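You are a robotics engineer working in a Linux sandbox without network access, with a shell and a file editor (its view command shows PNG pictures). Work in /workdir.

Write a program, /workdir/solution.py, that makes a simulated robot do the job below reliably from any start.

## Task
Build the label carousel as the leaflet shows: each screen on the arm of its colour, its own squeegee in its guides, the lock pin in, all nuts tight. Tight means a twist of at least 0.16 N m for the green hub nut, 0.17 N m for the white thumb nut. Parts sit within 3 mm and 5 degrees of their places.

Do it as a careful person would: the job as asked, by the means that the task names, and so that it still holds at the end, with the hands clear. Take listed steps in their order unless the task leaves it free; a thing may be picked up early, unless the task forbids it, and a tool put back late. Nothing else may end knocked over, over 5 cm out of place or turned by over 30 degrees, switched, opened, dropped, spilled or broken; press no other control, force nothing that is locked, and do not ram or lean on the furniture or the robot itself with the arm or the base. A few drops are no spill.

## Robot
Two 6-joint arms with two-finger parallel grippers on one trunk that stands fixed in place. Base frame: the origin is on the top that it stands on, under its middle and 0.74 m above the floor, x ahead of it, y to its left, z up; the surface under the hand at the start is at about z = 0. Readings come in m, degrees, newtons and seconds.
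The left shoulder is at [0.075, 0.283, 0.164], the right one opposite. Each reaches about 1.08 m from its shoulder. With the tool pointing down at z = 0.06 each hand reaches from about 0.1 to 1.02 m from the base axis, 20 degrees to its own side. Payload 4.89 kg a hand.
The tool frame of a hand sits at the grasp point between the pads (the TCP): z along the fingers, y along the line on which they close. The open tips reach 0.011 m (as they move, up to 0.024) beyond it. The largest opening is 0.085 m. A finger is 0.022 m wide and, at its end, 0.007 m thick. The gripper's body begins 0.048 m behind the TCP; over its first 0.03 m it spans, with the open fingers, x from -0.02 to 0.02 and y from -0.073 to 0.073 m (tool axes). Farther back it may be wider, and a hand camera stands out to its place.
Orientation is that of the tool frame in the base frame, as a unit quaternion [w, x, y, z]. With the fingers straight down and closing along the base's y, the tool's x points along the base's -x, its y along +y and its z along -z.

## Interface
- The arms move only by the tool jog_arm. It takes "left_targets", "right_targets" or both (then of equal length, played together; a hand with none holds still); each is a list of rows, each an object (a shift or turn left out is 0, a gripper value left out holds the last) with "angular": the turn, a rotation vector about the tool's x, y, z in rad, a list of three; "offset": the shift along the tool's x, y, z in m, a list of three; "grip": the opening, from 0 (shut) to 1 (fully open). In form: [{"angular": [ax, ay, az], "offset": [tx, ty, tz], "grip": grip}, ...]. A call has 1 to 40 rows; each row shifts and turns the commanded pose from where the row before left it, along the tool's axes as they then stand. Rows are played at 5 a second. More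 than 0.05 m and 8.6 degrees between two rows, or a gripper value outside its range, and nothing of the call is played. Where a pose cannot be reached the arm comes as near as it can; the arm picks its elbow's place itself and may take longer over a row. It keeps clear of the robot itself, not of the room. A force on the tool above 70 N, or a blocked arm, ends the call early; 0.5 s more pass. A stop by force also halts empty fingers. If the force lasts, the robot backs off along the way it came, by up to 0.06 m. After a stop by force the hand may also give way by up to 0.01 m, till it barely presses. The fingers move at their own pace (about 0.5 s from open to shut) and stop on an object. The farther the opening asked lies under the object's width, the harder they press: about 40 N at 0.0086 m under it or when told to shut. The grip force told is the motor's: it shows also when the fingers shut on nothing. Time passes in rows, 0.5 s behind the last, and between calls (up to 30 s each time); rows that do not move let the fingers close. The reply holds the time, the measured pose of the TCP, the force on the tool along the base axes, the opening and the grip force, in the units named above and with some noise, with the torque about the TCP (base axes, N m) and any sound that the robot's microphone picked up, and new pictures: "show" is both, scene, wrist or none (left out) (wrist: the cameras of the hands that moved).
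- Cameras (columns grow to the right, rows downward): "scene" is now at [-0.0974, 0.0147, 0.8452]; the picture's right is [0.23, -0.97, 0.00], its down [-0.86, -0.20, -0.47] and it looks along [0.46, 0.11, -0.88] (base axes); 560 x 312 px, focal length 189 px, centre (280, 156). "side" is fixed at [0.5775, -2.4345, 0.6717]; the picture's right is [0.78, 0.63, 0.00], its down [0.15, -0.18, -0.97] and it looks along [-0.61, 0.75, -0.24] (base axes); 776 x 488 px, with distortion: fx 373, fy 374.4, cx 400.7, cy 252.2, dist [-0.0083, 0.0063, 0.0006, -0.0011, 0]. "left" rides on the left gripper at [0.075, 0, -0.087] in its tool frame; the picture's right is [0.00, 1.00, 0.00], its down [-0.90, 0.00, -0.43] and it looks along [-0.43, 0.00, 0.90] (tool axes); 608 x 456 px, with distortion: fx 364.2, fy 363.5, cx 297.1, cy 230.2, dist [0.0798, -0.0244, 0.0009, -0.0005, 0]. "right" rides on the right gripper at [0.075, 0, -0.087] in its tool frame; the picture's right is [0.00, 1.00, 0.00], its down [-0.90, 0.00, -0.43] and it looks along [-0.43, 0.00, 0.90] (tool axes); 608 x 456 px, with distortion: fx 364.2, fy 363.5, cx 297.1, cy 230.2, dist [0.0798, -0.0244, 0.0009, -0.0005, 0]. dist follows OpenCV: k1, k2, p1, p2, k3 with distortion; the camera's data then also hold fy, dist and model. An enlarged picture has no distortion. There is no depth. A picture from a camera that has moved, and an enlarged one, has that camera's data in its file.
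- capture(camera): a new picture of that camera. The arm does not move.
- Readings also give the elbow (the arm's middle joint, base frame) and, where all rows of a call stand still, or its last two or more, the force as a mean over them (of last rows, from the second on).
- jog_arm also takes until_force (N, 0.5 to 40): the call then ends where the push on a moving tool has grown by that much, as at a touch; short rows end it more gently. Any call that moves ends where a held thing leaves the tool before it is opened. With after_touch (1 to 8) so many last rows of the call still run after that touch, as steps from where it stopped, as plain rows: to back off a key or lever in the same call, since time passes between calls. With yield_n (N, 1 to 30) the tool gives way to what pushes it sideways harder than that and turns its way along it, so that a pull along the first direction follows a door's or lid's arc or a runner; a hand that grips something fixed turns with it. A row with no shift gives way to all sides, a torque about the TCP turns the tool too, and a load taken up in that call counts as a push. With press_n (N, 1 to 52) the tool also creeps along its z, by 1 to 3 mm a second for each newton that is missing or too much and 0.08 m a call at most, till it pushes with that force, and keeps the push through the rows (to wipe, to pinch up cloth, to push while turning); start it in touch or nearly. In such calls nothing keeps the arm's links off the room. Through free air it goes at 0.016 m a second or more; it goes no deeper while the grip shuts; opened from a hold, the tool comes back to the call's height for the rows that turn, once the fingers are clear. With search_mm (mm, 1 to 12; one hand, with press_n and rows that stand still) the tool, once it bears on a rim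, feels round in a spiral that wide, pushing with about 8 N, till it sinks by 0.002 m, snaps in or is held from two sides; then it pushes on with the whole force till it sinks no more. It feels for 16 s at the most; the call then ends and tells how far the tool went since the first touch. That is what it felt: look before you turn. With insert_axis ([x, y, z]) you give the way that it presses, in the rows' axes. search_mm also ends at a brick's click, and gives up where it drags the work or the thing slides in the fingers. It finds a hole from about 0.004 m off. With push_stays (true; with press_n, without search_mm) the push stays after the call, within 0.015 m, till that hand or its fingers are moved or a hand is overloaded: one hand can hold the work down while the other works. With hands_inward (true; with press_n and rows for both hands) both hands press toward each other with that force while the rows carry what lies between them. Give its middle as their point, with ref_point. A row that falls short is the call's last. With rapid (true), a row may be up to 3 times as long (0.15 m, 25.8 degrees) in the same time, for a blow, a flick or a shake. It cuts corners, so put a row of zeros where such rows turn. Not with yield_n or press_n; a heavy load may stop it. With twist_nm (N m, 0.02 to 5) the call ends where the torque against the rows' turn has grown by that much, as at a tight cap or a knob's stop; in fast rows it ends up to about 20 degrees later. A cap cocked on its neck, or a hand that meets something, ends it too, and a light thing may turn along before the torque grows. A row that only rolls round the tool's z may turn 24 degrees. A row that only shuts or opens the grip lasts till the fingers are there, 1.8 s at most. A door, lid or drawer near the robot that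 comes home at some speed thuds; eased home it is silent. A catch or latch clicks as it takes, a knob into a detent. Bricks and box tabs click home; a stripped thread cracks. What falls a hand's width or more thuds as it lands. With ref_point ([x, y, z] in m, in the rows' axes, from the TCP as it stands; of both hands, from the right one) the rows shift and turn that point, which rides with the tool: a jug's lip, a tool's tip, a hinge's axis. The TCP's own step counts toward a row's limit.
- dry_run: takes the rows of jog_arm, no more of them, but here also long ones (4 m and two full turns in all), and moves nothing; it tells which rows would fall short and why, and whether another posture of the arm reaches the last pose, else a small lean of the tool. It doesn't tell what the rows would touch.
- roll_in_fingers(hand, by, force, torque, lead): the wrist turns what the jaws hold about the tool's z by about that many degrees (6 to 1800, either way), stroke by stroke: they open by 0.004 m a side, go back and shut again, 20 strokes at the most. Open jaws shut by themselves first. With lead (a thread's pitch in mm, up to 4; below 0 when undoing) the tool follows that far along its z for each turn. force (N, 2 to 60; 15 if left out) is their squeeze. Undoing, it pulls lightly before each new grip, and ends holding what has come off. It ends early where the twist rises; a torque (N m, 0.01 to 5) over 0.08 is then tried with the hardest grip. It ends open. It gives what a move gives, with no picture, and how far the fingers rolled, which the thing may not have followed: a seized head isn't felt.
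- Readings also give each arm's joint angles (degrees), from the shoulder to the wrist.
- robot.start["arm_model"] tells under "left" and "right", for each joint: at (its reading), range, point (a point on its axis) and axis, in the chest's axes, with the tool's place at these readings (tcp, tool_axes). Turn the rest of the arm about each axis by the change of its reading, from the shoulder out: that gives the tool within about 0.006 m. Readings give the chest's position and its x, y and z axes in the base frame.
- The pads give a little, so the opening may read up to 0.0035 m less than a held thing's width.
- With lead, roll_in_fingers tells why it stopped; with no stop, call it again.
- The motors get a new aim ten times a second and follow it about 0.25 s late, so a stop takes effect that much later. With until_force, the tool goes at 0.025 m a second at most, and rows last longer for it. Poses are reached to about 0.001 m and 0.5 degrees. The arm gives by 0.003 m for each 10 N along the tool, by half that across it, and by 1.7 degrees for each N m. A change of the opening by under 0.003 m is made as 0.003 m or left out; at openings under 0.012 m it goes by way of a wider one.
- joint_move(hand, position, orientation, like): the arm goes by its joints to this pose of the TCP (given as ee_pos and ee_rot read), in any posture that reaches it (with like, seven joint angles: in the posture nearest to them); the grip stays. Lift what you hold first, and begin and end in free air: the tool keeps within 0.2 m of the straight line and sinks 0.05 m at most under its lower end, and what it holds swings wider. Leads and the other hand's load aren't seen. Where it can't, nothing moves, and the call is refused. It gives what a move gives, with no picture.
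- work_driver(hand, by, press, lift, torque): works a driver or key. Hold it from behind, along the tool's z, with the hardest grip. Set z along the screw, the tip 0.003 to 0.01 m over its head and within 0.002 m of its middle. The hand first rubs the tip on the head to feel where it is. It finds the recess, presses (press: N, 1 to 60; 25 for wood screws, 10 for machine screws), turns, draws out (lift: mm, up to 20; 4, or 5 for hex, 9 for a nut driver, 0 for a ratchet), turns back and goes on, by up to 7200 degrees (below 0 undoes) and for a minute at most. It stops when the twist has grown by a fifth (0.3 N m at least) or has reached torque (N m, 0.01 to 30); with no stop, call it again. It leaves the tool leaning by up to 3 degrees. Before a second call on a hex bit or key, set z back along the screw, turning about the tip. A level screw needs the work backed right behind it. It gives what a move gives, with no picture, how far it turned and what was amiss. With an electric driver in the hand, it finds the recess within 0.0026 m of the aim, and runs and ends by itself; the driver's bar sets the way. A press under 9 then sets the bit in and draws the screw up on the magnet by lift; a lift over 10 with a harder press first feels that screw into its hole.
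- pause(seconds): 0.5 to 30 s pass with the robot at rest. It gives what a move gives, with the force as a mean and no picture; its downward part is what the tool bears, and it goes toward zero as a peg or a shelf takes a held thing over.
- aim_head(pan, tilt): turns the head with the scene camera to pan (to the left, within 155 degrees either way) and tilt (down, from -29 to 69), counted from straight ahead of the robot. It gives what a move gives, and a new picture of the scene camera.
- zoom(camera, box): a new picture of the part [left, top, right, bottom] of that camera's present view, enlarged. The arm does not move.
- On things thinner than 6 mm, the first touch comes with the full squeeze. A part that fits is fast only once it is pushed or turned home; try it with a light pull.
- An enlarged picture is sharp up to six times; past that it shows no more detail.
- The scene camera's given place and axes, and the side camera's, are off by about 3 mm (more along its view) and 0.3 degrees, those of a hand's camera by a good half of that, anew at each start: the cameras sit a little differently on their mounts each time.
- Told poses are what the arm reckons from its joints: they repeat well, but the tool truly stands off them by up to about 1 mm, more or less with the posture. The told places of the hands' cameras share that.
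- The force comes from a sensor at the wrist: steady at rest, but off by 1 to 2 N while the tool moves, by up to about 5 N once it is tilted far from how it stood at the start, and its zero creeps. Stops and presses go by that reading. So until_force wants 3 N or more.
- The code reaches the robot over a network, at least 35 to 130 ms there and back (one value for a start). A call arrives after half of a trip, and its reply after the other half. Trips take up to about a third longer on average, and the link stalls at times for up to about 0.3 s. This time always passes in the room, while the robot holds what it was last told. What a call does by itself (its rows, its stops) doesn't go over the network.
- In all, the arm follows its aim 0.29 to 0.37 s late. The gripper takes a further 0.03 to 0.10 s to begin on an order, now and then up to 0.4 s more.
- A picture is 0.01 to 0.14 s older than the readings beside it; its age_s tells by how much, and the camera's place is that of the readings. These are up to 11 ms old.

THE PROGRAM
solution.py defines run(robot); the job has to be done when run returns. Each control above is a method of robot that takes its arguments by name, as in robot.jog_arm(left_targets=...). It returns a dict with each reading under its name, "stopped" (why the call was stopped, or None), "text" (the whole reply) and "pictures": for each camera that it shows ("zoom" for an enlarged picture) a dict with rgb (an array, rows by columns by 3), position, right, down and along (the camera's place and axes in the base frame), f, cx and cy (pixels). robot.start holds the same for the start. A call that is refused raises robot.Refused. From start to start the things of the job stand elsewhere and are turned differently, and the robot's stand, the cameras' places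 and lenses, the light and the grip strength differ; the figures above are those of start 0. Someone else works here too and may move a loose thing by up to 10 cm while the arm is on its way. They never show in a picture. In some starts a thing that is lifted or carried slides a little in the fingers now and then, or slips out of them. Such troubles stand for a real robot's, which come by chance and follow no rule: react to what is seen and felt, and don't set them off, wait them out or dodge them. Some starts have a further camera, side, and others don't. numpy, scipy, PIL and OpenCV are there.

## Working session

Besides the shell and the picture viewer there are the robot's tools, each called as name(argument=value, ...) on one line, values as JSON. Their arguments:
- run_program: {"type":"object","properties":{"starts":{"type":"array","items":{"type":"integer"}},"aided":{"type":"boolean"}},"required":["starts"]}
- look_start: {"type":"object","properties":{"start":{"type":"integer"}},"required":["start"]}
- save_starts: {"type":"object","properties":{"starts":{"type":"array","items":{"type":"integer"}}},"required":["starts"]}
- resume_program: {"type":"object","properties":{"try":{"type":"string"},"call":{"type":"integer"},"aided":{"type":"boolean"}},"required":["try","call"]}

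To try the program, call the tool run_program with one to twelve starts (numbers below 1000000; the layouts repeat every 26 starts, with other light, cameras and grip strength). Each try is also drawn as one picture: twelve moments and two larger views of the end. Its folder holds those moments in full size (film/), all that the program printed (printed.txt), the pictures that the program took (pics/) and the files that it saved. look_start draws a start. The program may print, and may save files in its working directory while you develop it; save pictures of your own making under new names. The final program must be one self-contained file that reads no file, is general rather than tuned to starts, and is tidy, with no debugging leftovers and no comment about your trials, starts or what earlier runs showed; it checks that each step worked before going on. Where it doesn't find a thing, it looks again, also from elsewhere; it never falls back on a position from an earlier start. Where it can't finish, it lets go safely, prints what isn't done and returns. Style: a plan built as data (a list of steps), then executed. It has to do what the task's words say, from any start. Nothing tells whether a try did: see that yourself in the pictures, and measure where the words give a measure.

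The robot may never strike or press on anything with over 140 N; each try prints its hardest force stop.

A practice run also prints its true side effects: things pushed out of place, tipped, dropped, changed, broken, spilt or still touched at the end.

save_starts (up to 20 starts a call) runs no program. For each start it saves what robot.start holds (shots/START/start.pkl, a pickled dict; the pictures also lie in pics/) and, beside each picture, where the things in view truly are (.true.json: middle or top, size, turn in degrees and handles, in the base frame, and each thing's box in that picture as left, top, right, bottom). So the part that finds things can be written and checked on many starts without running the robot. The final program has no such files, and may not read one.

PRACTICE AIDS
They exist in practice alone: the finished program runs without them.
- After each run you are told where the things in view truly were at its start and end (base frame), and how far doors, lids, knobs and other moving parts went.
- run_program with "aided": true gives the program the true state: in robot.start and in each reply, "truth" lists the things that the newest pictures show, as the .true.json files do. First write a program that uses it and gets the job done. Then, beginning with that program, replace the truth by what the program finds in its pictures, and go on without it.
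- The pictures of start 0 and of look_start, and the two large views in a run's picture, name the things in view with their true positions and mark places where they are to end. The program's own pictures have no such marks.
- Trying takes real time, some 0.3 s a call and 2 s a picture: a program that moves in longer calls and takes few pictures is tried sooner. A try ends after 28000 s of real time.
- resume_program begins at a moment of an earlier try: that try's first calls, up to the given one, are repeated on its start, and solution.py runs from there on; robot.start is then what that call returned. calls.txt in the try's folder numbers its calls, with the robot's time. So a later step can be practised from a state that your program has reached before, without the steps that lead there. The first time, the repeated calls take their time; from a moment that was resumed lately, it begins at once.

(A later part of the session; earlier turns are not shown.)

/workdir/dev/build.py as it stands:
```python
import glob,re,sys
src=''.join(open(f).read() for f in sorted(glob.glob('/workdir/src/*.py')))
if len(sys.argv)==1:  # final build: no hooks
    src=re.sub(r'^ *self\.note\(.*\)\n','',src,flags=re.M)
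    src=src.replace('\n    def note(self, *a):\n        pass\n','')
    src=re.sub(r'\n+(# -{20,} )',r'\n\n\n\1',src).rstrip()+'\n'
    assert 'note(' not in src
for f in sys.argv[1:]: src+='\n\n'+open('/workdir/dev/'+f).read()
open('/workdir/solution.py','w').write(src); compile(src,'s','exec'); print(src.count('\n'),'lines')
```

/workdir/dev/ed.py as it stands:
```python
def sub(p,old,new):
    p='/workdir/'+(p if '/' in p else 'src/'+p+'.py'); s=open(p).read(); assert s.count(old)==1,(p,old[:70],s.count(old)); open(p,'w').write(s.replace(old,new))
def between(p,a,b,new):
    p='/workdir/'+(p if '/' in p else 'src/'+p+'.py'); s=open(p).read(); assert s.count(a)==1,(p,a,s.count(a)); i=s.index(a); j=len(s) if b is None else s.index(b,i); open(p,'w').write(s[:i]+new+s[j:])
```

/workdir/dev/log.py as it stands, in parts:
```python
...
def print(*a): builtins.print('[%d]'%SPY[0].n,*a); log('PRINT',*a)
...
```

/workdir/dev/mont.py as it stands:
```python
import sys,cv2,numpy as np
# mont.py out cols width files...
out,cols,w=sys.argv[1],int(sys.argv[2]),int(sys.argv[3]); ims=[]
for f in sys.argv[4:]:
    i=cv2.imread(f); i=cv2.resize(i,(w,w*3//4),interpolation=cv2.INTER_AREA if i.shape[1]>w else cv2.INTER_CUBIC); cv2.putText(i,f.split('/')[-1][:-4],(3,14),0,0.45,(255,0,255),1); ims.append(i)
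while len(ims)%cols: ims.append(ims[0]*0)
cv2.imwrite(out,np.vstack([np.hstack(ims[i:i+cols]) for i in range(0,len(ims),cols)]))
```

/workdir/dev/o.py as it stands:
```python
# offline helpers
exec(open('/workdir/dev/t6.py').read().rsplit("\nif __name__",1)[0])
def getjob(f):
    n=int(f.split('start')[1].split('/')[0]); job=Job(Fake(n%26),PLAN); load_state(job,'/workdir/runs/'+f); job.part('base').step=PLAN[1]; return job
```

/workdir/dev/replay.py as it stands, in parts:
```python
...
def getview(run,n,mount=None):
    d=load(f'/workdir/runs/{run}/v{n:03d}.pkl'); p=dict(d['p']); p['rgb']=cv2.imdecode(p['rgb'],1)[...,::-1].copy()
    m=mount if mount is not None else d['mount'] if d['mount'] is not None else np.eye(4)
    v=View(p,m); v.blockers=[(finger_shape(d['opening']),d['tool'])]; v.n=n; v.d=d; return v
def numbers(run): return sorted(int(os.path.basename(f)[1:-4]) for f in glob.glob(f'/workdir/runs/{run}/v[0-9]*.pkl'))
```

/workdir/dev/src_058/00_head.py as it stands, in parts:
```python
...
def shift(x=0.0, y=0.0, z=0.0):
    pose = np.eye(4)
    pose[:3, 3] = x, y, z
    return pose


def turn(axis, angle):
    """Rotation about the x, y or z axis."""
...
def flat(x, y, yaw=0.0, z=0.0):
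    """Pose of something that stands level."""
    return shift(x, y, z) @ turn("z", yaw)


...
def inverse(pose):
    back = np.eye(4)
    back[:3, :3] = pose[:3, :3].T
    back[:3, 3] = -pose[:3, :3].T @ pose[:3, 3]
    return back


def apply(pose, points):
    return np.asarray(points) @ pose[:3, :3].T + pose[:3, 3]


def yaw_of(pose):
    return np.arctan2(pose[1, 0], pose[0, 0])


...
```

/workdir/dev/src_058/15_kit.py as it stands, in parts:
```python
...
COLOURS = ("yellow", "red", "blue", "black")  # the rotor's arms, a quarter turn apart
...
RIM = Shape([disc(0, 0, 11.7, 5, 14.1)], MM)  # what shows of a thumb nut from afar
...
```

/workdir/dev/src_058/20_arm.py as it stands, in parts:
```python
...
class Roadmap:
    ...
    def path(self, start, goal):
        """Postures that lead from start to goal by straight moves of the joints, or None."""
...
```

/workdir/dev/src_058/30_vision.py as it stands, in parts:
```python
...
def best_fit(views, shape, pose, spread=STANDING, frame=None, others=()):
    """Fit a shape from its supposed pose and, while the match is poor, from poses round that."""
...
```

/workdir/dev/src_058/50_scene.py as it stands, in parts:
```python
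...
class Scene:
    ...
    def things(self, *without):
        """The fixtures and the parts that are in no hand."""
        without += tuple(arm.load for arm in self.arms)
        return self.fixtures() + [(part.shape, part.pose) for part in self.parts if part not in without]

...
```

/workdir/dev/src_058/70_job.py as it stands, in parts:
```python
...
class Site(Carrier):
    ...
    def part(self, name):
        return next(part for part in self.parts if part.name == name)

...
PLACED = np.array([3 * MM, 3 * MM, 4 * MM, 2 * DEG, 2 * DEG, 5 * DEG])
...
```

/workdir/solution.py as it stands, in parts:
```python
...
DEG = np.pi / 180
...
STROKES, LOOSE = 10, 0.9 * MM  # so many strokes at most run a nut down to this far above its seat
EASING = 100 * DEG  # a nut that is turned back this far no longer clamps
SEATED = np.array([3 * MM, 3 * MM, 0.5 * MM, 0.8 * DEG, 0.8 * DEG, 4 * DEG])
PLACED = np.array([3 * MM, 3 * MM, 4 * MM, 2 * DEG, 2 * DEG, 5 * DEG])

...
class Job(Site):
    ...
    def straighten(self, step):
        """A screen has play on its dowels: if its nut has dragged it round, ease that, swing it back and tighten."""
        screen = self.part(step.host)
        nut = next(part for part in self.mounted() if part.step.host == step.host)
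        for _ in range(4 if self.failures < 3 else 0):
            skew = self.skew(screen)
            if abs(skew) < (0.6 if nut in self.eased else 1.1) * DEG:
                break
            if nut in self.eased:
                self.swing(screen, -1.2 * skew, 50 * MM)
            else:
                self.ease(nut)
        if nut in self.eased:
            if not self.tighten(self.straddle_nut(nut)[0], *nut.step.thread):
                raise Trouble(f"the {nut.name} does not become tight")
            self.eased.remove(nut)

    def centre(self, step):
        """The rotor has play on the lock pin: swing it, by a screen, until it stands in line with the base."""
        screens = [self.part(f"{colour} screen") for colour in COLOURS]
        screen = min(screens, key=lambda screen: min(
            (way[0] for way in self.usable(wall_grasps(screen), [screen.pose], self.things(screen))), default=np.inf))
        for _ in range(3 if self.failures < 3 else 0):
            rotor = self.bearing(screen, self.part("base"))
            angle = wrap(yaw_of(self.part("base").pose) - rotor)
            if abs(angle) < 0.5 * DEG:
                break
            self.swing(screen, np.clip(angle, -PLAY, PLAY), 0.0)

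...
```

```bash
cd /workdir && grep -n -A8 "def getview" dev/*.py | head -30; grep -n "def best_fit" -A12 src/35_find.py src/30_vision.py; grep -n "def fit" -A30 src/30_vision.py src/35_find.py | head -60
```

```text
dev/replay.py:4:def getview(run,n,mount=None):
dev/replay.py-5-    d=load(f'/workdir/runs/{run}/v{n:03d}.pkl'); p=dict(d['p']); p['rgb']=cv2.imdecode(p['rgb'],1)[...,::-1].copy()
dev/replay.py-6-    m=mount if mount is not None else d['mount'] if d['mount'] is not None else np.eye(4)
dev/replay.py-7-    v=View(p,m); v.blockers=[(finger_shape(d['opening']),d['tool'])]; v.n=n; v.d=d; return v
dev/replay.py-8-def numbers(run): return sorted(int(os.path.basename(f)[1:-4]) for f in glob.glob(f'/workdir/runs/{run}/v[0-9]*.pkl'))
src/30_vision.py:131:def best_fit(views, shape, pose, spread=STANDING, frame=None, others=()):
src/30_vision.py-132-    """Fit a shape from its supposed pose and, while the match is poor, from poses round that."""
src/30_vision.py-133-    frame = shift(*apply(pose, shape.middle)) if frame is None else frame
src/30_vision.py-134-    best = fit(views, shape, pose, 2.5 * MM, spread, frame, others)
src/30_vision.py-135-    steps = np.r_[[4 * MM] * 3, [min(3.5 * MM / shape.radius, 12 * DEG)] * 3]
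src/30_vision.py-136-    for times, axis in itertools.product((1, -1, 2, -2, 3, -3), range(6)):
src/30_vision.py-137-        if best.score > 0.8:
src/30_vision.py-138-            break
src/30_vision.py-139-        if abs(times) * steps[axis] < 2.5 * spread[axis]:
src/30_vision.py-140-            start = frame @ twist(np.eye(6)[axis] * times * steps) @ inverse(frame) @ pose
src/30_vision.py-141-            found = fit(views, shape, start, 2.5 * MM, spread, frame, others)
src/30_vision.py-142-            if found.score > best.score + 0.02 and found.count > best.count:
src/30_vision.py-143-                best = found
src/30_vision.py:117:def fit(views, shape, pose, reach=3 * MM, spread=STANDING, frame=None, others=()):
src/30_vision.py-118-    """Move a shape until its edges meet those in the pictures; it may twist by about spread in the frame."""
src/30_vision.py-119-    frame = shift(*apply(pose, shape.middle)) if frame is None else frame
src/30_vision.py-120-    within, moved = inverse(frame) @ pose, np.zeros(6)
src/30_vision.py-121-    for width in narrowing(reach):
src/30_vision.py-122-        normal = np.c_[np.diag(spread ** -2), -moved * spread ** -2]
src/30_vision.py-123-        for view in views:
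src/30_vision.py-124-            matches = match_edges(view, shape, frame @ twist(moved) @ within, width, others)
src/30_vision.py-125-            if matches:
src/30_vision.py-126-                add_evidence(normal, matches, leverage(matches, frame @ twist(moved)), width)
src/30_vision.py-127-        moved += np.linalg.solve(normal[:, :6], normal[:, 6])
src/30_vision.py-128-    return agreement(views, shape, frame @ twist(moved) @ within, others)
src/30_vision.py-129-
src/30_vision.py-130-
src/30_vision.py-131-def best_fit(views, shape, pose, spread=STANDING, frame=None, others=()):
src/30_vision.py-132-    """Fit a shape from its supposed pose and, while the match is poor, from poses round that."""
src/30_vision.py-133-    frame = shift(*apply(pose, shape.middle)) if frame is None else frame
src/30_vision.py-134-    best = fit(views, shape, pose, 2.5 * MM, spread, frame, others)
src/30_vision.py-135-    steps = np.r_[[4 * MM] * 3, [min(3.5 * MM / shape.radius, 12 * DEG)] * 3]
src/30_vision.py-136-    for times, axis in itertools.product((1, -1, 2, -2, 3, -3), range(6)):
src/30_vision.py-137-        if best.score > 0.8:
src/30_vision.py-138-            break
src/30_vision.py-139-        if abs(times) * steps[axis] < 2.5 * spread[axis]:
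src/30_vision.py-140-            start = frame @ twist(np.eye(6)[axis] * times * steps) @ inverse(frame) @ pose
src/30_vision.py-141-            found = fit(views, shape, start, 2.5 * MM, spread, frame, others)
src/30_vision.py-142-            if found.score > best.score + 0.02 and found.count > best.count:
src/30_vision.py-143-                best = found
src/30_vision.py-144-    return best
src/30_vision.py-145-
src/30_vision.py-146-
src/30_vision.py-147-def calibrate(views, shape, pose):
```

```bash
cd /workdir && cat > dev/fine.py <<'EOF'
import sys,glob,os
runs=sorted(os.path.basename(r) for r in glob.glob('/workdir/runs/%s_*'%sys.argv[1])); sys.argv=sys.argv[:1]
exec(open('/workdir/dev/o.py').read())
for run in runs:
    job=getjob(run+'/state_end.pkl'); v=getview(run,numbers(run)[-1])
    for p in job.parts:
        if p.name=='base' or 'screen' in p.name or p.name=='thumb nut':
            p.pose=best_fit([v],RIM if p.name=='thumb nut' else p.shape,p.pose,others=job.things(p)).pose
    nuts=[p for p in job.parts if p.name=='thumb nut']; c=np.mean([p.pose[:2,3] for p in nuts],0)
    B=inverse(flat(*c,yaw_of(job.part('base').pose))); seat=[]; sq=[]
    for k,col in enumerate(COLOURS):
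        s,q=job.part(col+' screen'),job.part(col+' squeegee'); T=turn('z',-k*np.pi/2)@B
        seat.append(apply(T@s.pose,[.1605,0,0])[1]*1e3)
        f=best_fit([v],q.shape,s.pose@shift(.1605,0,.002),PLACED,others=job.things(q))
        sq.append(apply(T@f.pose,[0,0,.027])[1]*1e3 if f.count>20 and f.score>.6 else np.nan)
    print(run,'guides off (mm)',np.round(seat,1),'squeegee',np.round(sq,1))
EOF
python dev/fine.py 059 2>&1 | tail -14
```

```text
059_start246 guides off (mm) [-1.5 -1.4 -2.5 -1.7] squeegee [-1.2 -2.6 -2.3 -1.7]
059_start247 guides off (mm) [-7.8 -1.2  0.3  0.7] squeegee [-2.7 -1.   2.1  1.4]
059_start248 guides off (mm) [-0.3 -1.7  0.3 -1.3] squeegee [-0.3 -2.2  0.6 -2. ]
059_start249 guides off (mm) [-0.1 -0.4 -1.8  0.6] squeegee [-0.   0.1 -1.7  0.4]
059_start250 guides off (mm) [-2.2 -2.3 -1.5 -1.4] squeegee [-2.4 -3.  -1.4 -1.8]
059_start251 guides off (mm) [-2.1 -2.1 -0.6 -1.2] squeegee [-2.  -1.1 -0.3 -2.3]
059_start252 guides off (mm) [ 0.9  0.9 -0.4 -1.4] squeegee [ 0.9 -0.9  nan -1.3]
059_start253 guides off (mm) [-1.2  0.2 -1.4  2.8] squeegee [-1.3 -1.1 -1.2  2.4]
059_start254 guides off (mm) [ 1.1  0.9 -0.9  1.2] squeegee [ 1.2 -0.2 -0.6  2.2]
059_start255 guides off (mm) [-1.6 -1.4 -0.8 -0.6] squeegee [-2.2 -0.6 -0.8 -0.6]
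059_start256 guides off (mm) [ 0.4  1.6 -0.2  1.2] squeegee [0.5 1.  0.4 1.8]
059_start257 guides off (mm) [ 1.4 -0.3  1.8  1. ] squeegee [ 0.5 -0.2  1.9  0.6]
```

```bash
cd /workdir && python - <<'EOF'
exec(open('/workdir/dev/ed.py').read())
sub('70_job','''EASING = 100 * DEG  # a nut that is turned back this far no longer clamps
''','''EASING = 100 * DEG  # a nut that is turned back this far no longer clamps
DRAG = 0.2 * DEG  # so far it takes its screen along when it is tightened again
''')
sub('70_job','''        for _ in range(4 if self.failures < 3 else 0):
            skew = self.skew(screen)
            if abs(skew) < (0.6 if nut in self.eased else 1.1) * DEG:''','''        for _ in range(5 if self.failures < 3 else 0):
            skew = self.skew(screen) - (DRAG if nut in self.eased else 0.0)
            if abs(skew) < (0.5 if nut in self.eased else 0.75) * DEG:''')
sub('70_job','''        for _ in range(3 if self.failures < 3 else 0):
            rotor =''','''        for _ in range(4 if self.failures < 3 else 0):
            rotor =''')
sub('70_job','if abs(angle) < 0.5 * DEG:','if abs(angle) < 0.3 * DEG:')
EOF
python dev/lint.py; python dev/build.py && python -c "import solution" && diff dev/final_058.py solution.py; cp solution.py dev/final_060.py
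```

```text
undefined set()
unknown attrs {('self', 'name')}
unused {'run', '_'}
long []
2690 lines
2252a2253
> DRAG = 0.2 * DEG  # so far it takes its screen along when it is tightened again
2604,2606c2605,2607
<         for _ in range(4 if self.failures < 3 else 0):
<             skew = self.skew(screen)
<             if abs(skew) < (0.6 if nut in self.eased else 1.1) * DEG:
---
>         for _ in range(5 if self.failures < 3 else 0):
>             skew = self.skew(screen) - (DRAG if nut in self.eased else 0.0)
>             if abs(skew) < (0.5 if nut in self.eased else 0.75) * DEG:
2622c2623
<         for _ in range(3 if self.failures < 3 else 0):
---
>         for _ in range(4 if self.failures < 3 else 0):
2625c2626
<             if abs(angle) < 0.5 * DEG:
---
>             if abs(angle) < 0.3 * DEG:
```

run_program(starts=[258,259,261,263,265,266,268,270,272,273,276,279])

```text
start 258: the program ran to its end; ended at 1815 s after 944 calls; force stops 0; side effects: none; picture: runs/060_start258/film.png
truly, at the start (base frame, m): carousel base middle [0.339, 0.31, 0.047], turned -90.0 degrees; white platen middle [0.116, 0.285, 0.006], turned -48.0 degrees; brass bearing ring middle [0.38, 0.205, 0.004], turned 143.0 degrees; four-armed rotor middle [0.4, 0.548, 0.017], turned -90.0 degrees; yellow screen middle [0.525, 0.172, 0.014], turned -4.0 degrees; small yellow squeegee middle [0.517, 0.031, 0.033], turned -90.0 degrees; red screen middle [0.238, 0.482, 0.014], turned -180.0 degrees; small red squeegee middle [0.449, 0.031, 0.033], turned -90.0 degrees; blue screen middle [0.525, 0.453, 0.014], turned 180.0 degrees; small blue squeegee middle [0.551, 0.031, 0.033], turned -90.0 degrees; black screen middle [0.275, 0.167, 0.014],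 turned 0.0 degrees; small black squeegee middle [0.483, 0.031, 0.033], turned -90.0 degrees; orange lock pin middle [0.44, 0.128, 0.007], turned 103.0 degrees; green hub nut middle [0.57, -0.088, 0.008], turned 30.0 degrees; white thumb nut middle [0.381, 0.082, 0.008], turned -77.0 degrees; exposure tube middle [0.415, -0.04, 0.02], turned -90.0 degrees
truly, at the end (base frame, m): carousel base middle [0.339, 0.31, 0.047], turned -90.0 degrees; white platen middle [0.272, 0.31, 0.052], turned -90.0 degrees; four-armed rotor middle [0.4, 0.309, 0.071], turned -90.0 degrees; yellow screen middle [0.296, 0.309, 0.076], turned -90.0 degrees; small yellow squeegee middle [0.24, 0.31, 0.091], turned -90.0 degrees; red screen middle [0.4, 0.205, 0.076], turned 0.0 degrees; small red squeegee middle [0.4, 0.149, 0.091], turned 0.0 degrees; blue screen middle [0.505, 0.31, 0.076], turned 90.0 degrees; small blue squeegee middle [0.561, 0.31, 0.091], turned -90.0 degrees; black screen middle [0.401, 0.414, 0.076], turned 180.0 degrees; small black squeegee middle [0.401, 0.469, 0.091], turned 0.0 degrees; orange lock pin middle [0.374, 0.284, 0.061], turned -109.0 degrees; green hub nut middle [0.4, 0.31, 0.09], turned 129.0 degrees; white thumb nut middle [0.34, 0.31, 0.085], turned 7.0 degrees; white thumb nut middle [0.46, 0.309, 0.085], turned -40.0 degrees; white thumb nut middle [0.401, 0.369, 0.085], turned -161.0 degrees
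slide on blue squeegee (blue screen): the blue screen is not where it was
The carousel is built.

start 259: the program ran to its end; ended at 12454 s after 4378 calls; force stops 0; side effects: none; picture: runs/060_start259/film.png
truly, at the start (base frame, m): carousel base middle [0.339, 0.56, 0.047], turned -90.0 degrees; white platen middle [0.403, 0.458, 0.006], turned -81.0 degrees; four-armed rotor middle [0.366, 0.804, 0.017], turned 83.0 degrees; yellow screen middle [0.528, 0.431, 0.014], turned 1.0 degrees; small yellow squeegee middle [0.517, 0.281, 0.033], turned -90.0 degrees; red screen middle [0.146, 0.686, 0.014], turned -90.0 degrees; small red squeegee middle [0.449, 0.281, 0.033], turned -90.0 degrees; blue screen middle [0.517, 0.605, 0.014], turned 175.0 degrees; small blue squeegee middle [0.551, 0.281, 0.033], turned -90.0 degrees; black screen middle [0.281, 0.395, 0.014], turned -3.0 degrees; small black squeegee middle [0.483, 0.281, 0.033], turned -90.0 degrees; orange lock pin middle [0.153, 0.576, 0.007], turned -153.0 degrees; white thumb nut middle [0.617, 0.228, 0.008], turned 60.0 degrees; light switch rocker middle [0.25, 0.885, 0.453], turned to 7.0 degrees (shut -7.0, open 7.0); exposure tube middle [0.415, 0.096, 0.02], turned -90.0 degrees; exposure tube middle [0.415, 0.134, 0.02], turned -90.0 degrees
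truly, at the end (base frame, m): carousel base middle [0.339, 0.56, 0.047], turned -90.0 degrees; white platen middle [0.273, 0.56, 0.052], turned -90.0 degrees; four-armed rotor middle [0.4, 0.559, 0.071], turned -90.0 degrees; yellow screen middle [0.296, 0.559, 0.076], turned -91.0 degrees; small yellow squeegee middle [0.517, 0.281, 0.033], turned -90.0 degrees; red screen middle [0.4, 0.455, 0.076], turned 0.0 degrees; small red squeegee middle [0.449, 0.281, 0.033], turned -90.0 degrees; blue screen middle [0.504, 0.558, 0.076], turned 89.0 degrees; black screen middle [0.401, 0.664, 0.074], turned 180.0 degrees; small black squeegee middle [0.483, 0.281, 0.033], turned -90.0 degrees; orange lock pin middle [0.374, 0.534, 0.061], turned -96.0 degrees
truly, parts that move: light switch rocker turns from -7 (shut) to 7 (open) degrees: 7 at the start, 7 to 7 on the way, 7 at the end
slide on rotor (base): the left arm did not get where it was sent (stopped in row 7 (left hand): the held thing left the tool; the commanded pose is now the measured one)
slide on rotor (base): the blue screen is not in the fingers
screw on thumb nut (yellow screen): the left arm did not get where it was sent (stopped in row 8 (left hand): the held thing left the tool; the commanded pose is now the measured one)
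screw on thumb nut (yellow screen): the thumb nut is not in the fingers
screw on thumb nut (black screen): the thumb nut is not where it was
screw on thumb nut (black screen): the thumb nut is not where it was
screw on thumb nut (black screen): the thumb nut is not where it was
screw on thumb nut (black screen): the thumb nut is not where it was
screw on thumb nut (black screen): the thumb nut is not where it was
screw on thumb nut (black screen): the thumb nut is not where it was
screw on thumb nut (black screen): the thumb nut is not where it was
screw on thumb nut (black screen): the thumb nut is not where it was
screw on thumb nut (black screen): the thumb nut is not where it was
screw on thumb nut (black screen): the thumb nut is not where it was
screw on thumb nut (black screen): the thumb nut is not where it was
screw on thumb nut (black screen): the thumb nut is not where it was
Not done: screw on thumb nut (black screen); straighten (yellow screen); straighten (red screen); straighten (blue screen); straighten (black screen); slide on yellow squeegee (yellow screen); slide on red squeegee (red screen); slide on blue squeegee (blue screen); slide on black squeegee (black screen); centre

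start 261: the program ran to its end; ended at 1713 s after 931 calls; force stops 0; side effects: none; picture: runs/060_start261/film.png
truly, at the start (base frame, m): carousel base middle [0.265, 0.21, 0.047], turned -91.0 degrees; white platen middle [0.344, 0.093, 0.006], turned -93.0 degrees; brass bearing ring middle [0.253, -0.134, 0.004], turned -143.0 degrees; four-armed rotor middle [0.421, 0.426, 0.017], turned -5.0 degrees; yellow screen middle [0.475, 0.067, 0.014], turned 0.0 degrees; small yellow squeegee middle [0.467, -0.069, 0.033], turned -90.0 degrees; red screen middle [0.233, 0.404, 0.014], turned 117.0 degrees; small red squeegee middle [0.399, -0.069, 0.033], turned -90.0 degrees; blue screen middle [0.455, 0.25, 0.014], turned -177.0 degrees; small blue squeegee middle [0.501, -0.069, 0.033], turned -90.0 degrees; black screen middle [0.24, 0.066, 0.014], turned -3.0 degrees; small black squeegee middle [0.433, -0.069, 0.033], turned -90.0 degrees; green hub nut middle [0.508, -0.15, 0.008], turned 109.0 degrees; carousel leaflet middle [0.64, 0.225, 0.133], turned -91.0 degrees; exposure tube middle [0.365, -0.14, 0.02], turned -90.0 degrees; exposure tube middle [0.365, -0.178, 0.02], turned -90.0 degrees
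truly, at the end (base frame, m): carousel base middle [0.265, 0.209, 0.047], turned -91.0 degrees; white platen middle [0.198, 0.211, 0.052], turned -91.0 degrees; four-armed rotor middle [0.326, 0.208, 0.071], turned -92.0 degrees; yellow screen middle [0.222, 0.21, 0.076], turned -92.0 degrees; small yellow squeegee middle [0.166, 0.212, 0.091], turned -92.0 degrees; red screen middle [0.324, 0.104, 0.076], turned -1.0 degrees; small red squeegee middle [0.323, 0.048, 0.091], turned -1.0 degrees; blue screen middle [0.431, 0.205, 0.076], turned 89.0 degrees; small blue squeegee middle [0.486, 0.204, 0.091], turned -91.0 degrees; black screen middle [0.329, 0.312, 0.076], turned 179.0 degrees; small black squeegee middle [0.331, 0.368, 0.091], turned -1.0 degrees; orange lock pin middle [0.3, 0.183, 0.061], turned -134.0 degrees; green hub nut middle [0.326, 0.208, 0.09], turned 109.0 degrees; white thumb nut middle [0.328, 0.268, 0.085], turned 64.0 degrees; white thumb nut middle [0.266, 0.209, 0.085], turned -131.0 degrees; white thumb nut middle [0.386, 0.206, 0.085], turned 176.0 degrees
truly, parts that move: light switch rocker turns from -7 (shut) to 7 (open) degrees: 7 at the start, 7 to 7 on the way, 7 at the end
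The carousel is built.

start 263: the program ran to its end; ended at 1744 s after 923 calls; force stops 0; side effects: none; picture: runs/060_start263/film.png
truly, at the start (base frame, m): carousel base middle [0.339, 0.26, 0.047], turned -90.0 degrees; white platen middle [0.393, 0.096, 0.006], turned 113.0 degrees; four-armed rotor middle [0.4, 0.498, 0.017], turned -90.0 degrees; white collar middle [0.665, -0.004, 0.004], turned -48.0 degrees; yellow screen middle [0.503, 0.112, 0.014], turned 1.0 degrees; red screen middle [0.219, 0.414, 0.014], turned -84.0 degrees; small red squeegee middle [0.449, -0.019, 0.033], turned -90.0 degrees; blue screen middle [0.525, 0.403, 0.014], turned 180.0 degrees; small blue squeegee middle [0.551, -0.019, 0.033], turned -90.0 degrees; black screen middle [0.275, 0.117, 0.014], turned 0.0 degrees; white thumb nut middle [0.354, 0.173, 0.008], turned -130.0 degrees; exposure box leaflet middle [0.692, -0.4, 0.133], turned -90.0 degrees; light switch rocker middle [0.25, 0.585, 0.453], turned to 7.0 degrees (shut -7.0, open 7.0); exposure tube middle [0.415, -0.204, 0.02], turned -90.0 degrees; carousel leaflet middle [0.688, 0.277, 0.133], turned -89.0 degrees; exposure box middle [0.45, -0.4, 0.038], turned -90.0 degrees
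truly, at the end (base frame, m): carousel base middle [0.339, 0.26, 0.047], turned -90.0 degrees; white platen middle [0.272, 0.26, 0.052], turned 90.0 degrees; four-armed rotor middle [0.4, 0.259, 0.071], turned -90.0 degrees; white collar middle [0.4, 0.259, 0.078], turned -65.0 degrees; yellow screen middle [0.296, 0.259, 0.076], turned -90.0 degrees; small yellow squeegee middle [0.241, 0.26, 0.091], turned -90.0 degrees; red screen middle [0.399, 0.155, 0.076], turned -1.0 degrees; small red squeegee middle [0.399, 0.099, 0.091], turned -1.0 degrees; blue screen middle [0.504, 0.258, 0.076], turned 89.0 degrees; small blue squeegee middle [0.559, 0.258, 0.091], turned -91.0 degrees; black screen middle [0.401, 0.363, 0.076], turned 180.0 degrees; small black squeegee middle [0.401, 0.419, 0.091], turned 0.0 degrees; orange lock pin middle [0.374, 0.234, 0.061], turned -132.0 degrees; green hub nut middle [0.4, 0.259, 0.09], turned -122.0 degrees; white thumb nut middle [0.4, 0.319, 0.085], turned -42.0 degrees; white thumb nut middle [0.46, 0.259, 0.085], turned 111.0 degrees
truly, parts that move: light switch rocker turns from -7 (shut) to 7 (open) degrees: 7 at the start, 7 to 7 on the way, 7 at the end
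The carousel is built.

start 265: the program ran to its end; ended at 1851 s after 952 calls; force stops 0; side effects: none; picture: runs/060_start265/film.png
truly, at the start (base frame, m): carousel base middle [0.339, 0.26, 0.047], turned -90.0 degrees; white platen middle [0.1, 0.295, 0.006], turned -29.0 degrees; brass bearing ring middle [0.333, -0.024, 0.004], turned -1.0 degrees; four-armed rotor middle [0.4, 0.498, 0.017], turned -90.0 degrees; yellow screen middle [0.491, 0.11, 0.014], turned -2.0 degrees; small yellow squeegee middle [0.517, -0.019, 0.033], turned -90.0 degrees; red screen middle [0.275, 0.403, 0.014], turned 180.0 degrees; small red squeegee middle [0.449, -0.019, 0.033], turned -90.0 degrees; blue screen middle [0.525, 0.403, 0.014], turned 180.0 degrees; small blue squeegee middle [0.551, -0.019, 0.033], turned -90.0 degrees; black screen middle [0.33, 0.098, 0.014], turned -61.0 degrees; small black squeegee middle [0.483, -0.019, 0.033], turned -90.0 degrees; orange lock pin middle [0.376, 0.342, 0.007], turned -56.0 degrees; green hub nut middle [0.385, -0.041, 0.008], turned 8.0 degrees; light switch rocker middle [0.25, 0.585, 0.453], turned to 7.0 degrees (shut -7.0, open 7.0); exposure tube middle [0.415, -0.09, 0.02], turned -90.0 degrees
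truly, at the end (base frame, m): carousel base middle [0.339, 0.26, 0.047], turned -90.0 degrees; white platen middle [0.272, 0.26, 0.052], turned -90.0 degrees; four-armed rotor middle [0.4, 0.259, 0.071], turned -90.0 degrees; yellow screen middle [0.296, 0.26, 0.076], turned -90.0 degrees; small yellow squeegee middle [0.24, 0.261, 0.091], turned -90.0 degrees; red screen middle [0.399, 0.155, 0.076], turned -1.0 degrees; small red squeegee middle [0.398, 0.099, 0.091], turned -1.0 degrees; blue screen middle [0.505, 0.258, 0.076], turned 89.0 degrees; small blue squeegee middle [0.56, 0.258, 0.091], turned -90.0 degrees; black screen middle [0.401, 0.364, 0.076], turned 179.0 degrees; small black squeegee middle [0.402, 0.419, 0.091], turned -1.0 degrees; orange lock pin middle [0.374, 0.234, 0.061], turned -135.0 degrees; green hub nut middle [0.4, 0.26, 0.09], turned 24.0 degrees; white thumb nut middle [0.4, 0.199, 0.085], turned 43.0 degrees; white thumb nut middle [0.46, 0.259, 0.085], turned 93.0 degrees; white thumb nut middle [0.401, 0.319, 0.085], turned -67.0 degrees
truly, parts that move: light switch rocker turns from -7 (shut) to 7 (open) degrees: 7 at the start, 7 to 7 on the way, 7 at the end
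slide on yellow screen (rotor): the right arm did not get where it was sent (stopped in row 13 (right hand): the held thing left the tool; the commanded pose is now the measured one)
slide on yellow screen (rotor): the yellow screen is not in the fingers
slide on yellow screen (rotor): the yellow screen is not in the fingers
screw on thumb nut (blue screen): the thumb nut is not in the fingers
slide on black squeegee (black screen): the black screen is not where it was
The carousel is built.

start 266: the program ran to its end; ended at 1777 s after 938 calls; force stops 0; side effects: none; picture: runs/060_start266/film.png
truly, at the start (base frame, m): carousel base middle [0.19, 0.243, 0.047], turned 90.0 degrees; white platen middle [0.526, 0.204, 0.006], turned 163.0 degrees; brass bearing ring middle [0.651, -0.08, 0.004], turned -142.0 degrees; four-armed rotor middle [0.395, 0.443, 0.017], turned -86.0 degrees; yellow screen middle [0.419, 0.078, 0.014], turned -108.0 degrees; small red squeegee middle [0.449, -0.069, 0.033], turned -90.0 degrees; blue screen middle [0.525, 0.353, 0.014], turned 180.0 degrees; small blue squeegee middle [0.551, -0.069, 0.033], turned -90.0 degrees; black screen middle [0.236, 0.097, 0.014], turned -1.0 degrees; white thumb nut middle [0.581, -0.15, 0.008], turned -118.0 degrees; exposure box leaflet middle [0.692, -0.45, 0.133], turned -90.0 degrees; carousel leaflet middle [0.684, 0.194, 0.133], turned -91.0 degrees; exposure tube middle [0.415, -0.254, 0.02], turned -90.0 degrees; exposure tube middle [0.415, -0.216, 0.02], turned -90.0 degrees; exposure tube middle [0.415, -0.178, 0.02], turned -90.0 degrees; light switch rocker middle [0.25, 0.535, 0.453], turned to 7.0 degrees (shut -7.0, open 7.0)
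truly, at the end (base frame, m): carousel base middle [0.268, 0.215, 0.047], turned 84.0 degrees; white platen middle [0.334, 0.209, 0.052], turned 84.0 degrees; four-armed rotor middle [0.207, 0.221, 0.071], turned 84.0 degrees; yellow screen middle [0.311, 0.211, 0.076], turned 85.0 degrees; small yellow squeegee middle [0.366, 0.206, 0.091], turned -96.0 degrees; red screen middle [0.217, 0.325, 0.076], turned 174.0 degrees; small red squeegee middle [0.223, 0.381, 0.091], turned -6.0 degrees; blue screen middle [0.103, 0.231, 0.076], turned -95.0 degrees; small blue squeegee middle [0.048, 0.236, 0.091], turned -95.0 degrees; black screen middle [0.197, 0.118, 0.076], turned -6.0 degrees; small black squeegee middle [0.192, 0.062, 0.091], turned -6.0 degrees; orange lock pin middle [0.235, 0.244, 0.061], turned 29.0 degrees; green hub nut middle [0.207, 0.221, 0.09], turned -143.0 degrees; white thumb nut middle [0.201, 0.162, 0.085], turned -66.0 degrees; white thumb nut middle [0.213, 0.281, 0.085], turned -90.0 degrees; white thumb nut middle [0.147, 0.227, 0.085], turned -49.0 degrees
truly, parts that move: light switch rocker turns from -7 (shut) to 7 (open) degrees: 7 at the start, 7 to 7 on the way, 7 at the end
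slide on bearing ring (base): the bearing ring is not in the fingers
The carousel is built.

start 268: the program ran to its end; ended at 1695 s after 886 calls; force stops 0; side effects: none; picture: runs/060_start268/film.png
truly, at the start (base frame, m): carousel base middle [0.347, 0.482, 0.047], turned -91.0 degrees; white platen middle [0.404, 0.35, 0.006], turned -80.0 degrees; brass bearing ring middle [0.285, 0.124, 0.004], turned -165.0 degrees; four-armed rotor middle [0.394, 0.677, 0.017], turned -89.0 degrees; white collar middle [0.63, 0.168, 0.004], turned -65.0 degrees; yellow screen middle [0.519, 0.333, 0.014], turned 0.0 degrees; small yellow squeegee middle [0.517, 0.181, 0.033], turned -90.0 degrees; red screen middle [0.127, 0.619, 0.014], turned -40.0 degrees; small red squeegee middle [0.449, 0.181, 0.033], turned -90.0 degrees; blue screen middle [0.525, 0.603, 0.014], turned 180.0 degrees; small blue squeegee middle [0.551, 0.181, 0.033], turned -90.0 degrees; black screen middle [0.298, 0.265, 0.014], turned -2.0 degrees; small black squeegee middle [0.483, 0.181, 0.033], turned -90.0 degrees; white thumb nut middle [0.179, 0.191, 0.008], turned -134.0 degrees; white thumb nut middle [0.19, 0.086, 0.008], turned 36.0 degrees; white thumb nut middle [0.095, 0.241, 0.008], turned -25.0 degrees
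truly, at the end (base frame, m): carousel base middle [0.347, 0.482, 0.047], turned -91.0 degrees; white platen middle [0.28, 0.483, 0.052], turned -91.0 degrees; four-armed rotor middle [0.408, 0.48, 0.071], turned -91.0 degrees; yellow screen middle [0.304, 0.482, 0.076], turned -91.0 degrees; small yellow squeegee middle [0.249, 0.484, 0.091], turned -91.0 degrees; red screen middle [0.406, 0.376, 0.076], turned -1.0 degrees; small red squeegee middle [0.404, 0.32, 0.091], turned -1.0 degrees; blue screen middle [0.512, 0.478, 0.076], turned 88.0 degrees; small blue squeegee middle [0.568, 0.476, 0.091], turned -91.0 degrees; black screen middle [0.411, 0.585, 0.076], turned 179.0 degrees; small black squeegee middle [0.411, 0.641, 0.091], turned -1.0 degrees; orange lock pin middle [0.382, 0.455, 0.061], turned -98.0 degrees; green hub nut middle [0.408, 0.48, 0.09], turned -2.0 degrees; white thumb nut middle [0.468, 0.479, 0.085], turned -89.0 degrees; white thumb nut middle [0.409, 0.54, 0.085], turned -85.0 degrees; white thumb nut middle [0.348, 0.482, 0.085], turned 103.0 degrees
slide on yellow screen (rotor): the left arm did not get where it was sent (stopped in row 7 (left hand): the held thing left the tool; the commanded pose is now the measured one)
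slide on yellow screen (rotor): the yellow screen is not in the fingers
The carousel is built.

start 270: the program ran to its end; ended at 1747 s after 919 calls; force stops 0; side effects: none; picture: runs/060_start270/film.png
truly, at the start (base frame, m): carousel base middle [0.339, 0.46, 0.047], turned -90.0 degrees; white platen middle [0.374, 0.354, 0.006], turned -92.0 degrees; brass bearing ring middle [0.339, 0.184, 0.004], turned -176.0 degrees; four-armed rotor middle [0.373, 0.695, 0.017], turned 94.0 degrees; white collar middle [0.255, 0.088, 0.004], turned -174.0 degrees; yellow screen middle [0.525, 0.317, 0.014], turned 0.0 degrees; small yellow squeegee middle [0.517, 0.181, 0.033], turned -90.0 degrees; red screen middle [0.143, 0.593, 0.014], turned -28.0 degrees; small red squeegee middle [0.449, 0.181, 0.033], turned -90.0 degrees; blue screen middle [0.52, 0.6, 0.014], turned 177.0 degrees; small blue squeegee middle [0.551, 0.181, 0.033], turned -90.0 degrees; black screen middle [0.203, 0.337, 0.014], turned 100.0 degrees; small black squeegee middle [0.483, 0.181, 0.033], turned -90.0 degrees; orange lock pin middle [0.494, 0.493, 0.007], turned 53.0 degrees; green hub nut middle [0.257, 0.225, 0.008], turned -86.0 degrees; white thumb nut middle [0.617, 0.21, 0.008], turned -31.0 degrees
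truly, at the end (base frame, m): carousel base middle [0.339, 0.46, 0.047], turned -90.0 degrees; white platen middle [0.272, 0.46, 0.052], turned -90.0 degrees; four-armed rotor middle [0.4, 0.46, 0.071], turned -90.0 degrees; yellow screen middle [0.295, 0.46, 0.076], turned -90.0 degrees; small yellow squeegee middle [0.24, 0.461, 0.091], turned -90.0 degrees; red screen middle [0.4, 0.355, 0.076], turned 0.0 degrees; small red squeegee middle [0.401, 0.3, 0.091], turned 0.0 degrees; blue screen middle [0.504, 0.46, 0.076], turned 90.0 degrees; small blue squeegee middle [0.56, 0.461, 0.091], turned -90.0 degrees; black screen middle [0.4, 0.564, 0.076], turned 180.0 degrees; small black squeegee middle [0.401, 0.619, 0.091], turned 0.0 degrees; orange lock pin middle [0.374, 0.434, 0.061], turned -115.0 degrees; green hub nut middle [0.4, 0.46, 0.09], turned -27.0 degrees; white thumb nut middle [0.4, 0.4, 0.085], turned 36.0 degrees; white thumb nut middle [0.34, 0.46, 0.085], turned -124.0 degrees; white thumb nut middle [0.46, 0.459, 0.085], turned -165.0 degrees
The carousel is built.

start 272: the program ran to its end; ended at 1848 s after 927 calls; force stops 0; side effects: none; picture: runs/060_start272/film.png
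truly, at the start (base frame, m): carousel base middle [0.339, 0.26, 0.047], turned -90.0 degrees; white platen middle [0.143, 0.068, 0.006], turned 59.0 degrees; brass bearing ring middle [0.635, -0.018, 0.004], turned 149.0 degrees; four-armed rotor middle [0.4, 0.498, 0.017], turned -90.0 degrees; white collar middle [0.442, 0.159, 0.004], turned -26.0 degrees; yellow screen middle [0.438, 0.075, 0.014], turned -91.0 degrees; small yellow squeegee middle [0.517, -0.019, 0.033], turned -90.0 degrees; red screen middle [0.239, 0.449, 0.014], turned 24.0 degrees; small red squeegee middle [0.449, -0.019, 0.033], turned -90.0 degrees; blue screen middle [0.528, 0.387, 0.014], turned 179.0 degrees; small blue squeegee middle [0.551, -0.019, 0.033], turned -90.0 degrees; black screen middle [0.275, 0.117, 0.014], turned 0.0 degrees; small black squeegee middle [0.483, -0.019, 0.033], turned -90.0 degrees; orange lock pin middle [0.487, 0.259, 0.007], turned -9.0 degrees; green hub nut middle [0.245, -0.12, 0.008], turned -99.0 degrees; white thumb nut middle [0.55, 0.216, 0.008], turned -108.0 degrees
truly, at the end (base frame, m): carousel base middle [0.339, 0.26, 0.047], turned -90.0 degrees; white platen middle [0.272, 0.26, 0.052], turned 90.0 degrees; brass bearing ring middle [0.4, 0.26, 0.05], turned -134.0 degrees; four-armed rotor middle [0.4, 0.26, 0.071], turned -90.0 degrees; white collar middle [0.4, 0.26, 0.078], turned -12.0 degrees; yellow screen middle [0.296, 0.259, 0.076], turned -90.0 degrees; small yellow squeegee middle [0.241, 0.259, 0.091], turned -90.0 degrees; red screen middle [0.399, 0.155, 0.076], turned -1.0 degrees; small red squeegee middle [0.399, 0.099, 0.091], turned -1.0 degrees; blue screen middle [0.505, 0.26, 0.076], turned 90.0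 degrees; small blue squeegee middle [0.56, 0.259, 0.091], turned -90.0 degrees; black screen middle [0.401, 0.364, 0.076], turned 180.0 degrees; small black squeegee middle [0.401, 0.419, 0.091], turned -1.0 degrees; orange lock pin middle [0.375, 0.234, 0.061], turned -110.0 degrees; green hub nut middle [0.4, 0.26, 0.09], turned -61.0 degrees; white thumb nut middle [0.4, 0.2, 0.085], turned -122.0 degrees
The carousel is built.

start 273: the program ran to its end; ended at 1698 s after 940 calls; force stops 0; side effects: none; picture: runs/060_start273/film.png
truly, at the start (base frame, m): carousel base middle [0.186, 0.257, 0.047], turned 90.0 degrees; white platen middle [0.335, 0.133, 0.006], turned 23.0 degrees; brass bearing ring middle [0.566, -0.061, 0.004], turned 169.0 degrees; four-armed rotor middle [0.348, 0.436, 0.017], turned -89.0 degrees; yellow screen middle [0.475, 0.067, 0.014], turned 0.0 degrees; small yellow squeegee middle [0.467, -0.069, 0.033], turned -90.0 degrees; red screen middle [0.198, 0.423, 0.014], turned -172.0 degrees; small red squeegee middle [0.399, -0.069, 0.033], turned -90.0 degrees; blue screen middle [0.475, 0.353, 0.014], turned 180.0 degrees; small blue squeegee middle [0.501, -0.069, 0.033], turned -90.0 degrees; black screen middle [0.221, 0.058, 0.014], turned 0.0 degrees; small black squeegee middle [0.433, -0.069, 0.033], turned -90.0 degrees; orange lock pin middle [0.454, 0.209, 0.007], turned 132.0 degrees; white thumb nut middle [0.484, -0.175, 0.008], turned 12.0 degrees; exposure tube middle [0.365, -0.14, 0.02], turned -90.0 degrees; exposure tube middle [0.365, -0.178, 0.02], turned -90.0 degrees
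truly, at the end (base frame, m): carousel base middle [0.259, 0.208, 0.047], turned 81.0 degrees; white platen middle [0.325, 0.197, 0.052], turned -101.0 degrees; brass bearing ring middle [0.198, 0.217, 0.05], turned -159.0 degrees; four-armed rotor middle [0.198, 0.218, 0.071], turned 81.0 degrees; yellow screen middle [0.301, 0.202, 0.076], turned 81.0 degrees; small yellow squeegee middle [0.356, 0.193, 0.091], turned -100.0 degrees; red screen middle [0.215, 0.321, 0.076], turned 170.0 degrees; small red squeegee middle [0.225, 0.376, 0.091], turned -10.0 degrees; blue screen middle [0.096, 0.234, 0.076], turned -98.0 degrees; small blue squeegee middle [0.04, 0.243, 0.091], turned -99.0 degrees; black screen middle [0.182, 0.115, 0.076], turned -9.0 degrees; small black squeegee middle [0.174, 0.06, 0.091], turned -9.0 degrees; orange lock pin middle [0.228, 0.239, 0.061], turned 34.0 degrees; green hub nut middle [0.199, 0.218, 0.09], turned -32.0 degrees; white thumb nut middle [0.208, 0.277, 0.085], turned -113.0 degrees; white thumb nut middle [0.189, 0.159, 0.085], turned 27.0 degrees
truly, parts that move: light switch rocker turns from -7 (shut) to 7 (open) degrees: 7 at the start, 7 to 7 on the way, 7 at the end
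set up base: the base is not where it was
slide on rotor (base): the right arm did not get where it was sent (stopped in row 6 (right hand): the held thing left the tool; the commanded pose is now the measured one)
slide on rotor (base): the rotor is not in the fingers
slide on blue screen (rotor): the right arm did not get where it was sent (stopped in row 8 (right hand): the held thing left the tool; the commanded pose is now the measured one)
slide on blue screen (rotor): the blue screen is not in the fingers
The carousel is built.

start 276: the program ran to its end; ended at 1525 s after 785 calls; force stops 0; side effects: none; picture: runs/060_start276/film.png
truly, at the start (base frame, m): carousel base middle [0.345, 0.318, 0.047], turned -92.0 degrees; white platen middle [0.407, 0.197, 0.006], turned -84.0 degrees; brass bearing ring middle [0.377, 0.067, 0.004], turned -89.0 degrees; four-armed rotor middle [0.4, 0.548, 0.017], turned -90.0 degrees; white collar middle [0.532, 0.294, 0.004], turned 94.0 degrees; yellow screen middle [0.525, 0.181, 0.014], turned 7.0 degrees; small yellow squeegee middle [0.517, 0.031, 0.033], turned -90.0 degrees; red screen middle [0.24, 0.539, 0.014], turned -25.0 degrees; small red squeegee middle [0.449, 0.031, 0.033], turned -90.0 degrees; blue screen middle [0.534, 0.438, 0.014], turned 179.0 degrees; small blue squeegee middle [0.551, 0.031, 0.033], turned -90.0 degrees; black screen middle [0.288, 0.167, 0.014], turned 1.0 degrees; small black squeegee middle [0.483, 0.031, 0.033], turned -90.0 degrees; green hub nut middle [0.53, -0.045, 0.008], turned -12.0 degrees; white thumb nut middle [0.639, 0.046, 0.008], turned -101.0 degrees; white thumb nut middle [0.609, -0.05, 0.008], turned 110.0 degrees
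truly, at the end (base frame, m): carousel base middle [0.345, 0.318, 0.047], turned -92.0 degrees; white platen middle [0.278, 0.321, 0.052], turned -93.0 degrees; four-armed rotor middle [0.406, 0.315, 0.071], turned -93.0 degrees; white collar middle [0.406, 0.315, 0.078], turned 91.0 degrees; yellow screen middle [0.302, 0.32, 0.076], turned -92.0 degrees; small yellow squeegee middle [0.246, 0.322, 0.091], turned -92.0 degrees; red screen middle [0.401, 0.211, 0.076], turned -3.0 degrees; small red squeegee middle [0.398, 0.155, 0.091], turned -3.0 degrees; blue screen middle [0.51, 0.311, 0.076], turned 87.0 degrees; small blue squeegee middle [0.565, 0.307, 0.091], turned -93.0 degrees; black screen middle [0.411, 0.419, 0.076], turned 177.0 degrees; small black squeegee middle [0.414, 0.475, 0.091], turned -3.0 degrees; orange lock pin middle [0.379, 0.291, 0.061], turned -133.0 degrees; green hub nut middle [0.406, 0.316, 0.09], turned 49.0 degrees; white thumb nut middle [0.466, 0.313, 0.085], turned -41.0 degrees; white thumb nut middle [0.346, 0.318, 0.085], turned 140.0 degrees
The carousel is built.

start 279: the program ran to its end; ended at 1818 s after 969 calls; force stops 0; side effects: none; picture: runs/060_start279/film.png
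truly, at the start (base frame, m): carousel base middle [0.35, 0.585, 0.047], turned -98.0 degrees; white platen middle [0.137, 0.579, 0.006], turned -105.0 degrees; brass bearing ring middle [0.629, 0.309, 0.004], turned 152.0 degrees; four-armed rotor middle [0.4, 0.798, 0.017], turned -90.0 degrees; white collar middle [0.537, 0.127, 0.004], turned 16.0 degrees; yellow screen middle [0.525, 0.417, 0.014], turned 0.0 degrees; small yellow squeegee middle [0.517, 0.281, 0.033], turned -90.0 degrees; red screen middle [0.155, 0.713, 0.014], turned 5.0 degrees; small red squeegee middle [0.449, 0.281, 0.033], turned -90.0 degrees; blue screen middle [0.525, 0.703, 0.014], turned 180.0 degrees; small blue squeegee middle [0.551, 0.281, 0.033], turned -90.0 degrees; black screen middle [0.3, 0.381, 0.014], turned -81.0 degrees; small black squeegee middle [0.483, 0.281, 0.033], turned -90.0 degrees; orange lock pin middle [0.391, 0.476, 0.007], turned 83.0 degrees; green hub nut middle [0.172, 0.233, 0.008], turned 160.0 degrees; white thumb nut middle [0.419, 0.435, 0.008], turned -110.0 degrees
truly, at the end (base frame, m): carousel base middle [0.35, 0.584, 0.047], turned -98.0 degrees; white platen middle [0.284, 0.594, 0.052], turned 82.0 degrees; brass bearing ring middle [0.411, 0.576, 0.05], turned -152.0 degrees; four-armed rotor middle [0.411, 0.576, 0.071], turned -98.0 degrees; yellow screen middle [0.308, 0.59, 0.076], turned -98.0 degrees; small yellow squeegee middle [0.253, 0.599, 0.091], turned -97.0 degrees; red screen middle [0.395, 0.473, 0.076], turned -9.0 degrees; small red squeegee middle [0.387, 0.418, 0.091], turned -8.0 degrees; blue screen middle [0.514, 0.56, 0.076], turned 81.0 degrees; small blue squeegee middle [0.569, 0.552, 0.091], turned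 -99.0 degrees; black screen middle [0.425, 0.679, 0.076], turned 172.0 degrees; small black squeegee middle [0.433, 0.734, 0.091], turned -8.0 degrees; orange lock pin middle [0.382, 0.554, 0.061], turned 26.0 degrees; green hub nut middle [0.411, 0.576, 0.09], turned -161.0 degrees; white thumb nut middle [0.351, 0.584, 0.085], turned -42.0 degrees; white thumb nut middle [0.47, 0.567, 0.085], turned 146.0 degrees
slide on platen (base): the left arm did not get where it was sent (stopped in row 7 (left hand): the held thing left the tool; the commanded pose is now the measured one)
slide on platen (base): the platen is not in the fingers
slide on platen (base): the left arm did not get where it was sent (stopped in row 6 (left hand): the held thing left the tool; the commanded pose is now the measured one)
slide on platen (base): the platen is not in the fingers
slide on red screen (rotor): the right arm did not get where it was sent (stopped in row 5 (right hand): the held thing left the tool; the commanded pose is now the measured one)
slide on red screen (rotor): the black screen is not in the fingers
slide on red squeegee (red screen): the red squeegee does not go down
The carousel is built.
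```

```bash
cd /workdir && cmp solution.py runs/060_start258/solution.py && echo same; files=""; for s in 258 261 263 265 266 268 270 272 273 276 279; do files="$files $(ls runs/060_start$s/pics/*.png | sort -V | tail -1)"; done; files="$files $(ls runs/060_start259/pics/*.png | sort -V | tail -5)"; python dev/mont.py /tmp/ends60.png 4 380 $files
```

```text
same
```

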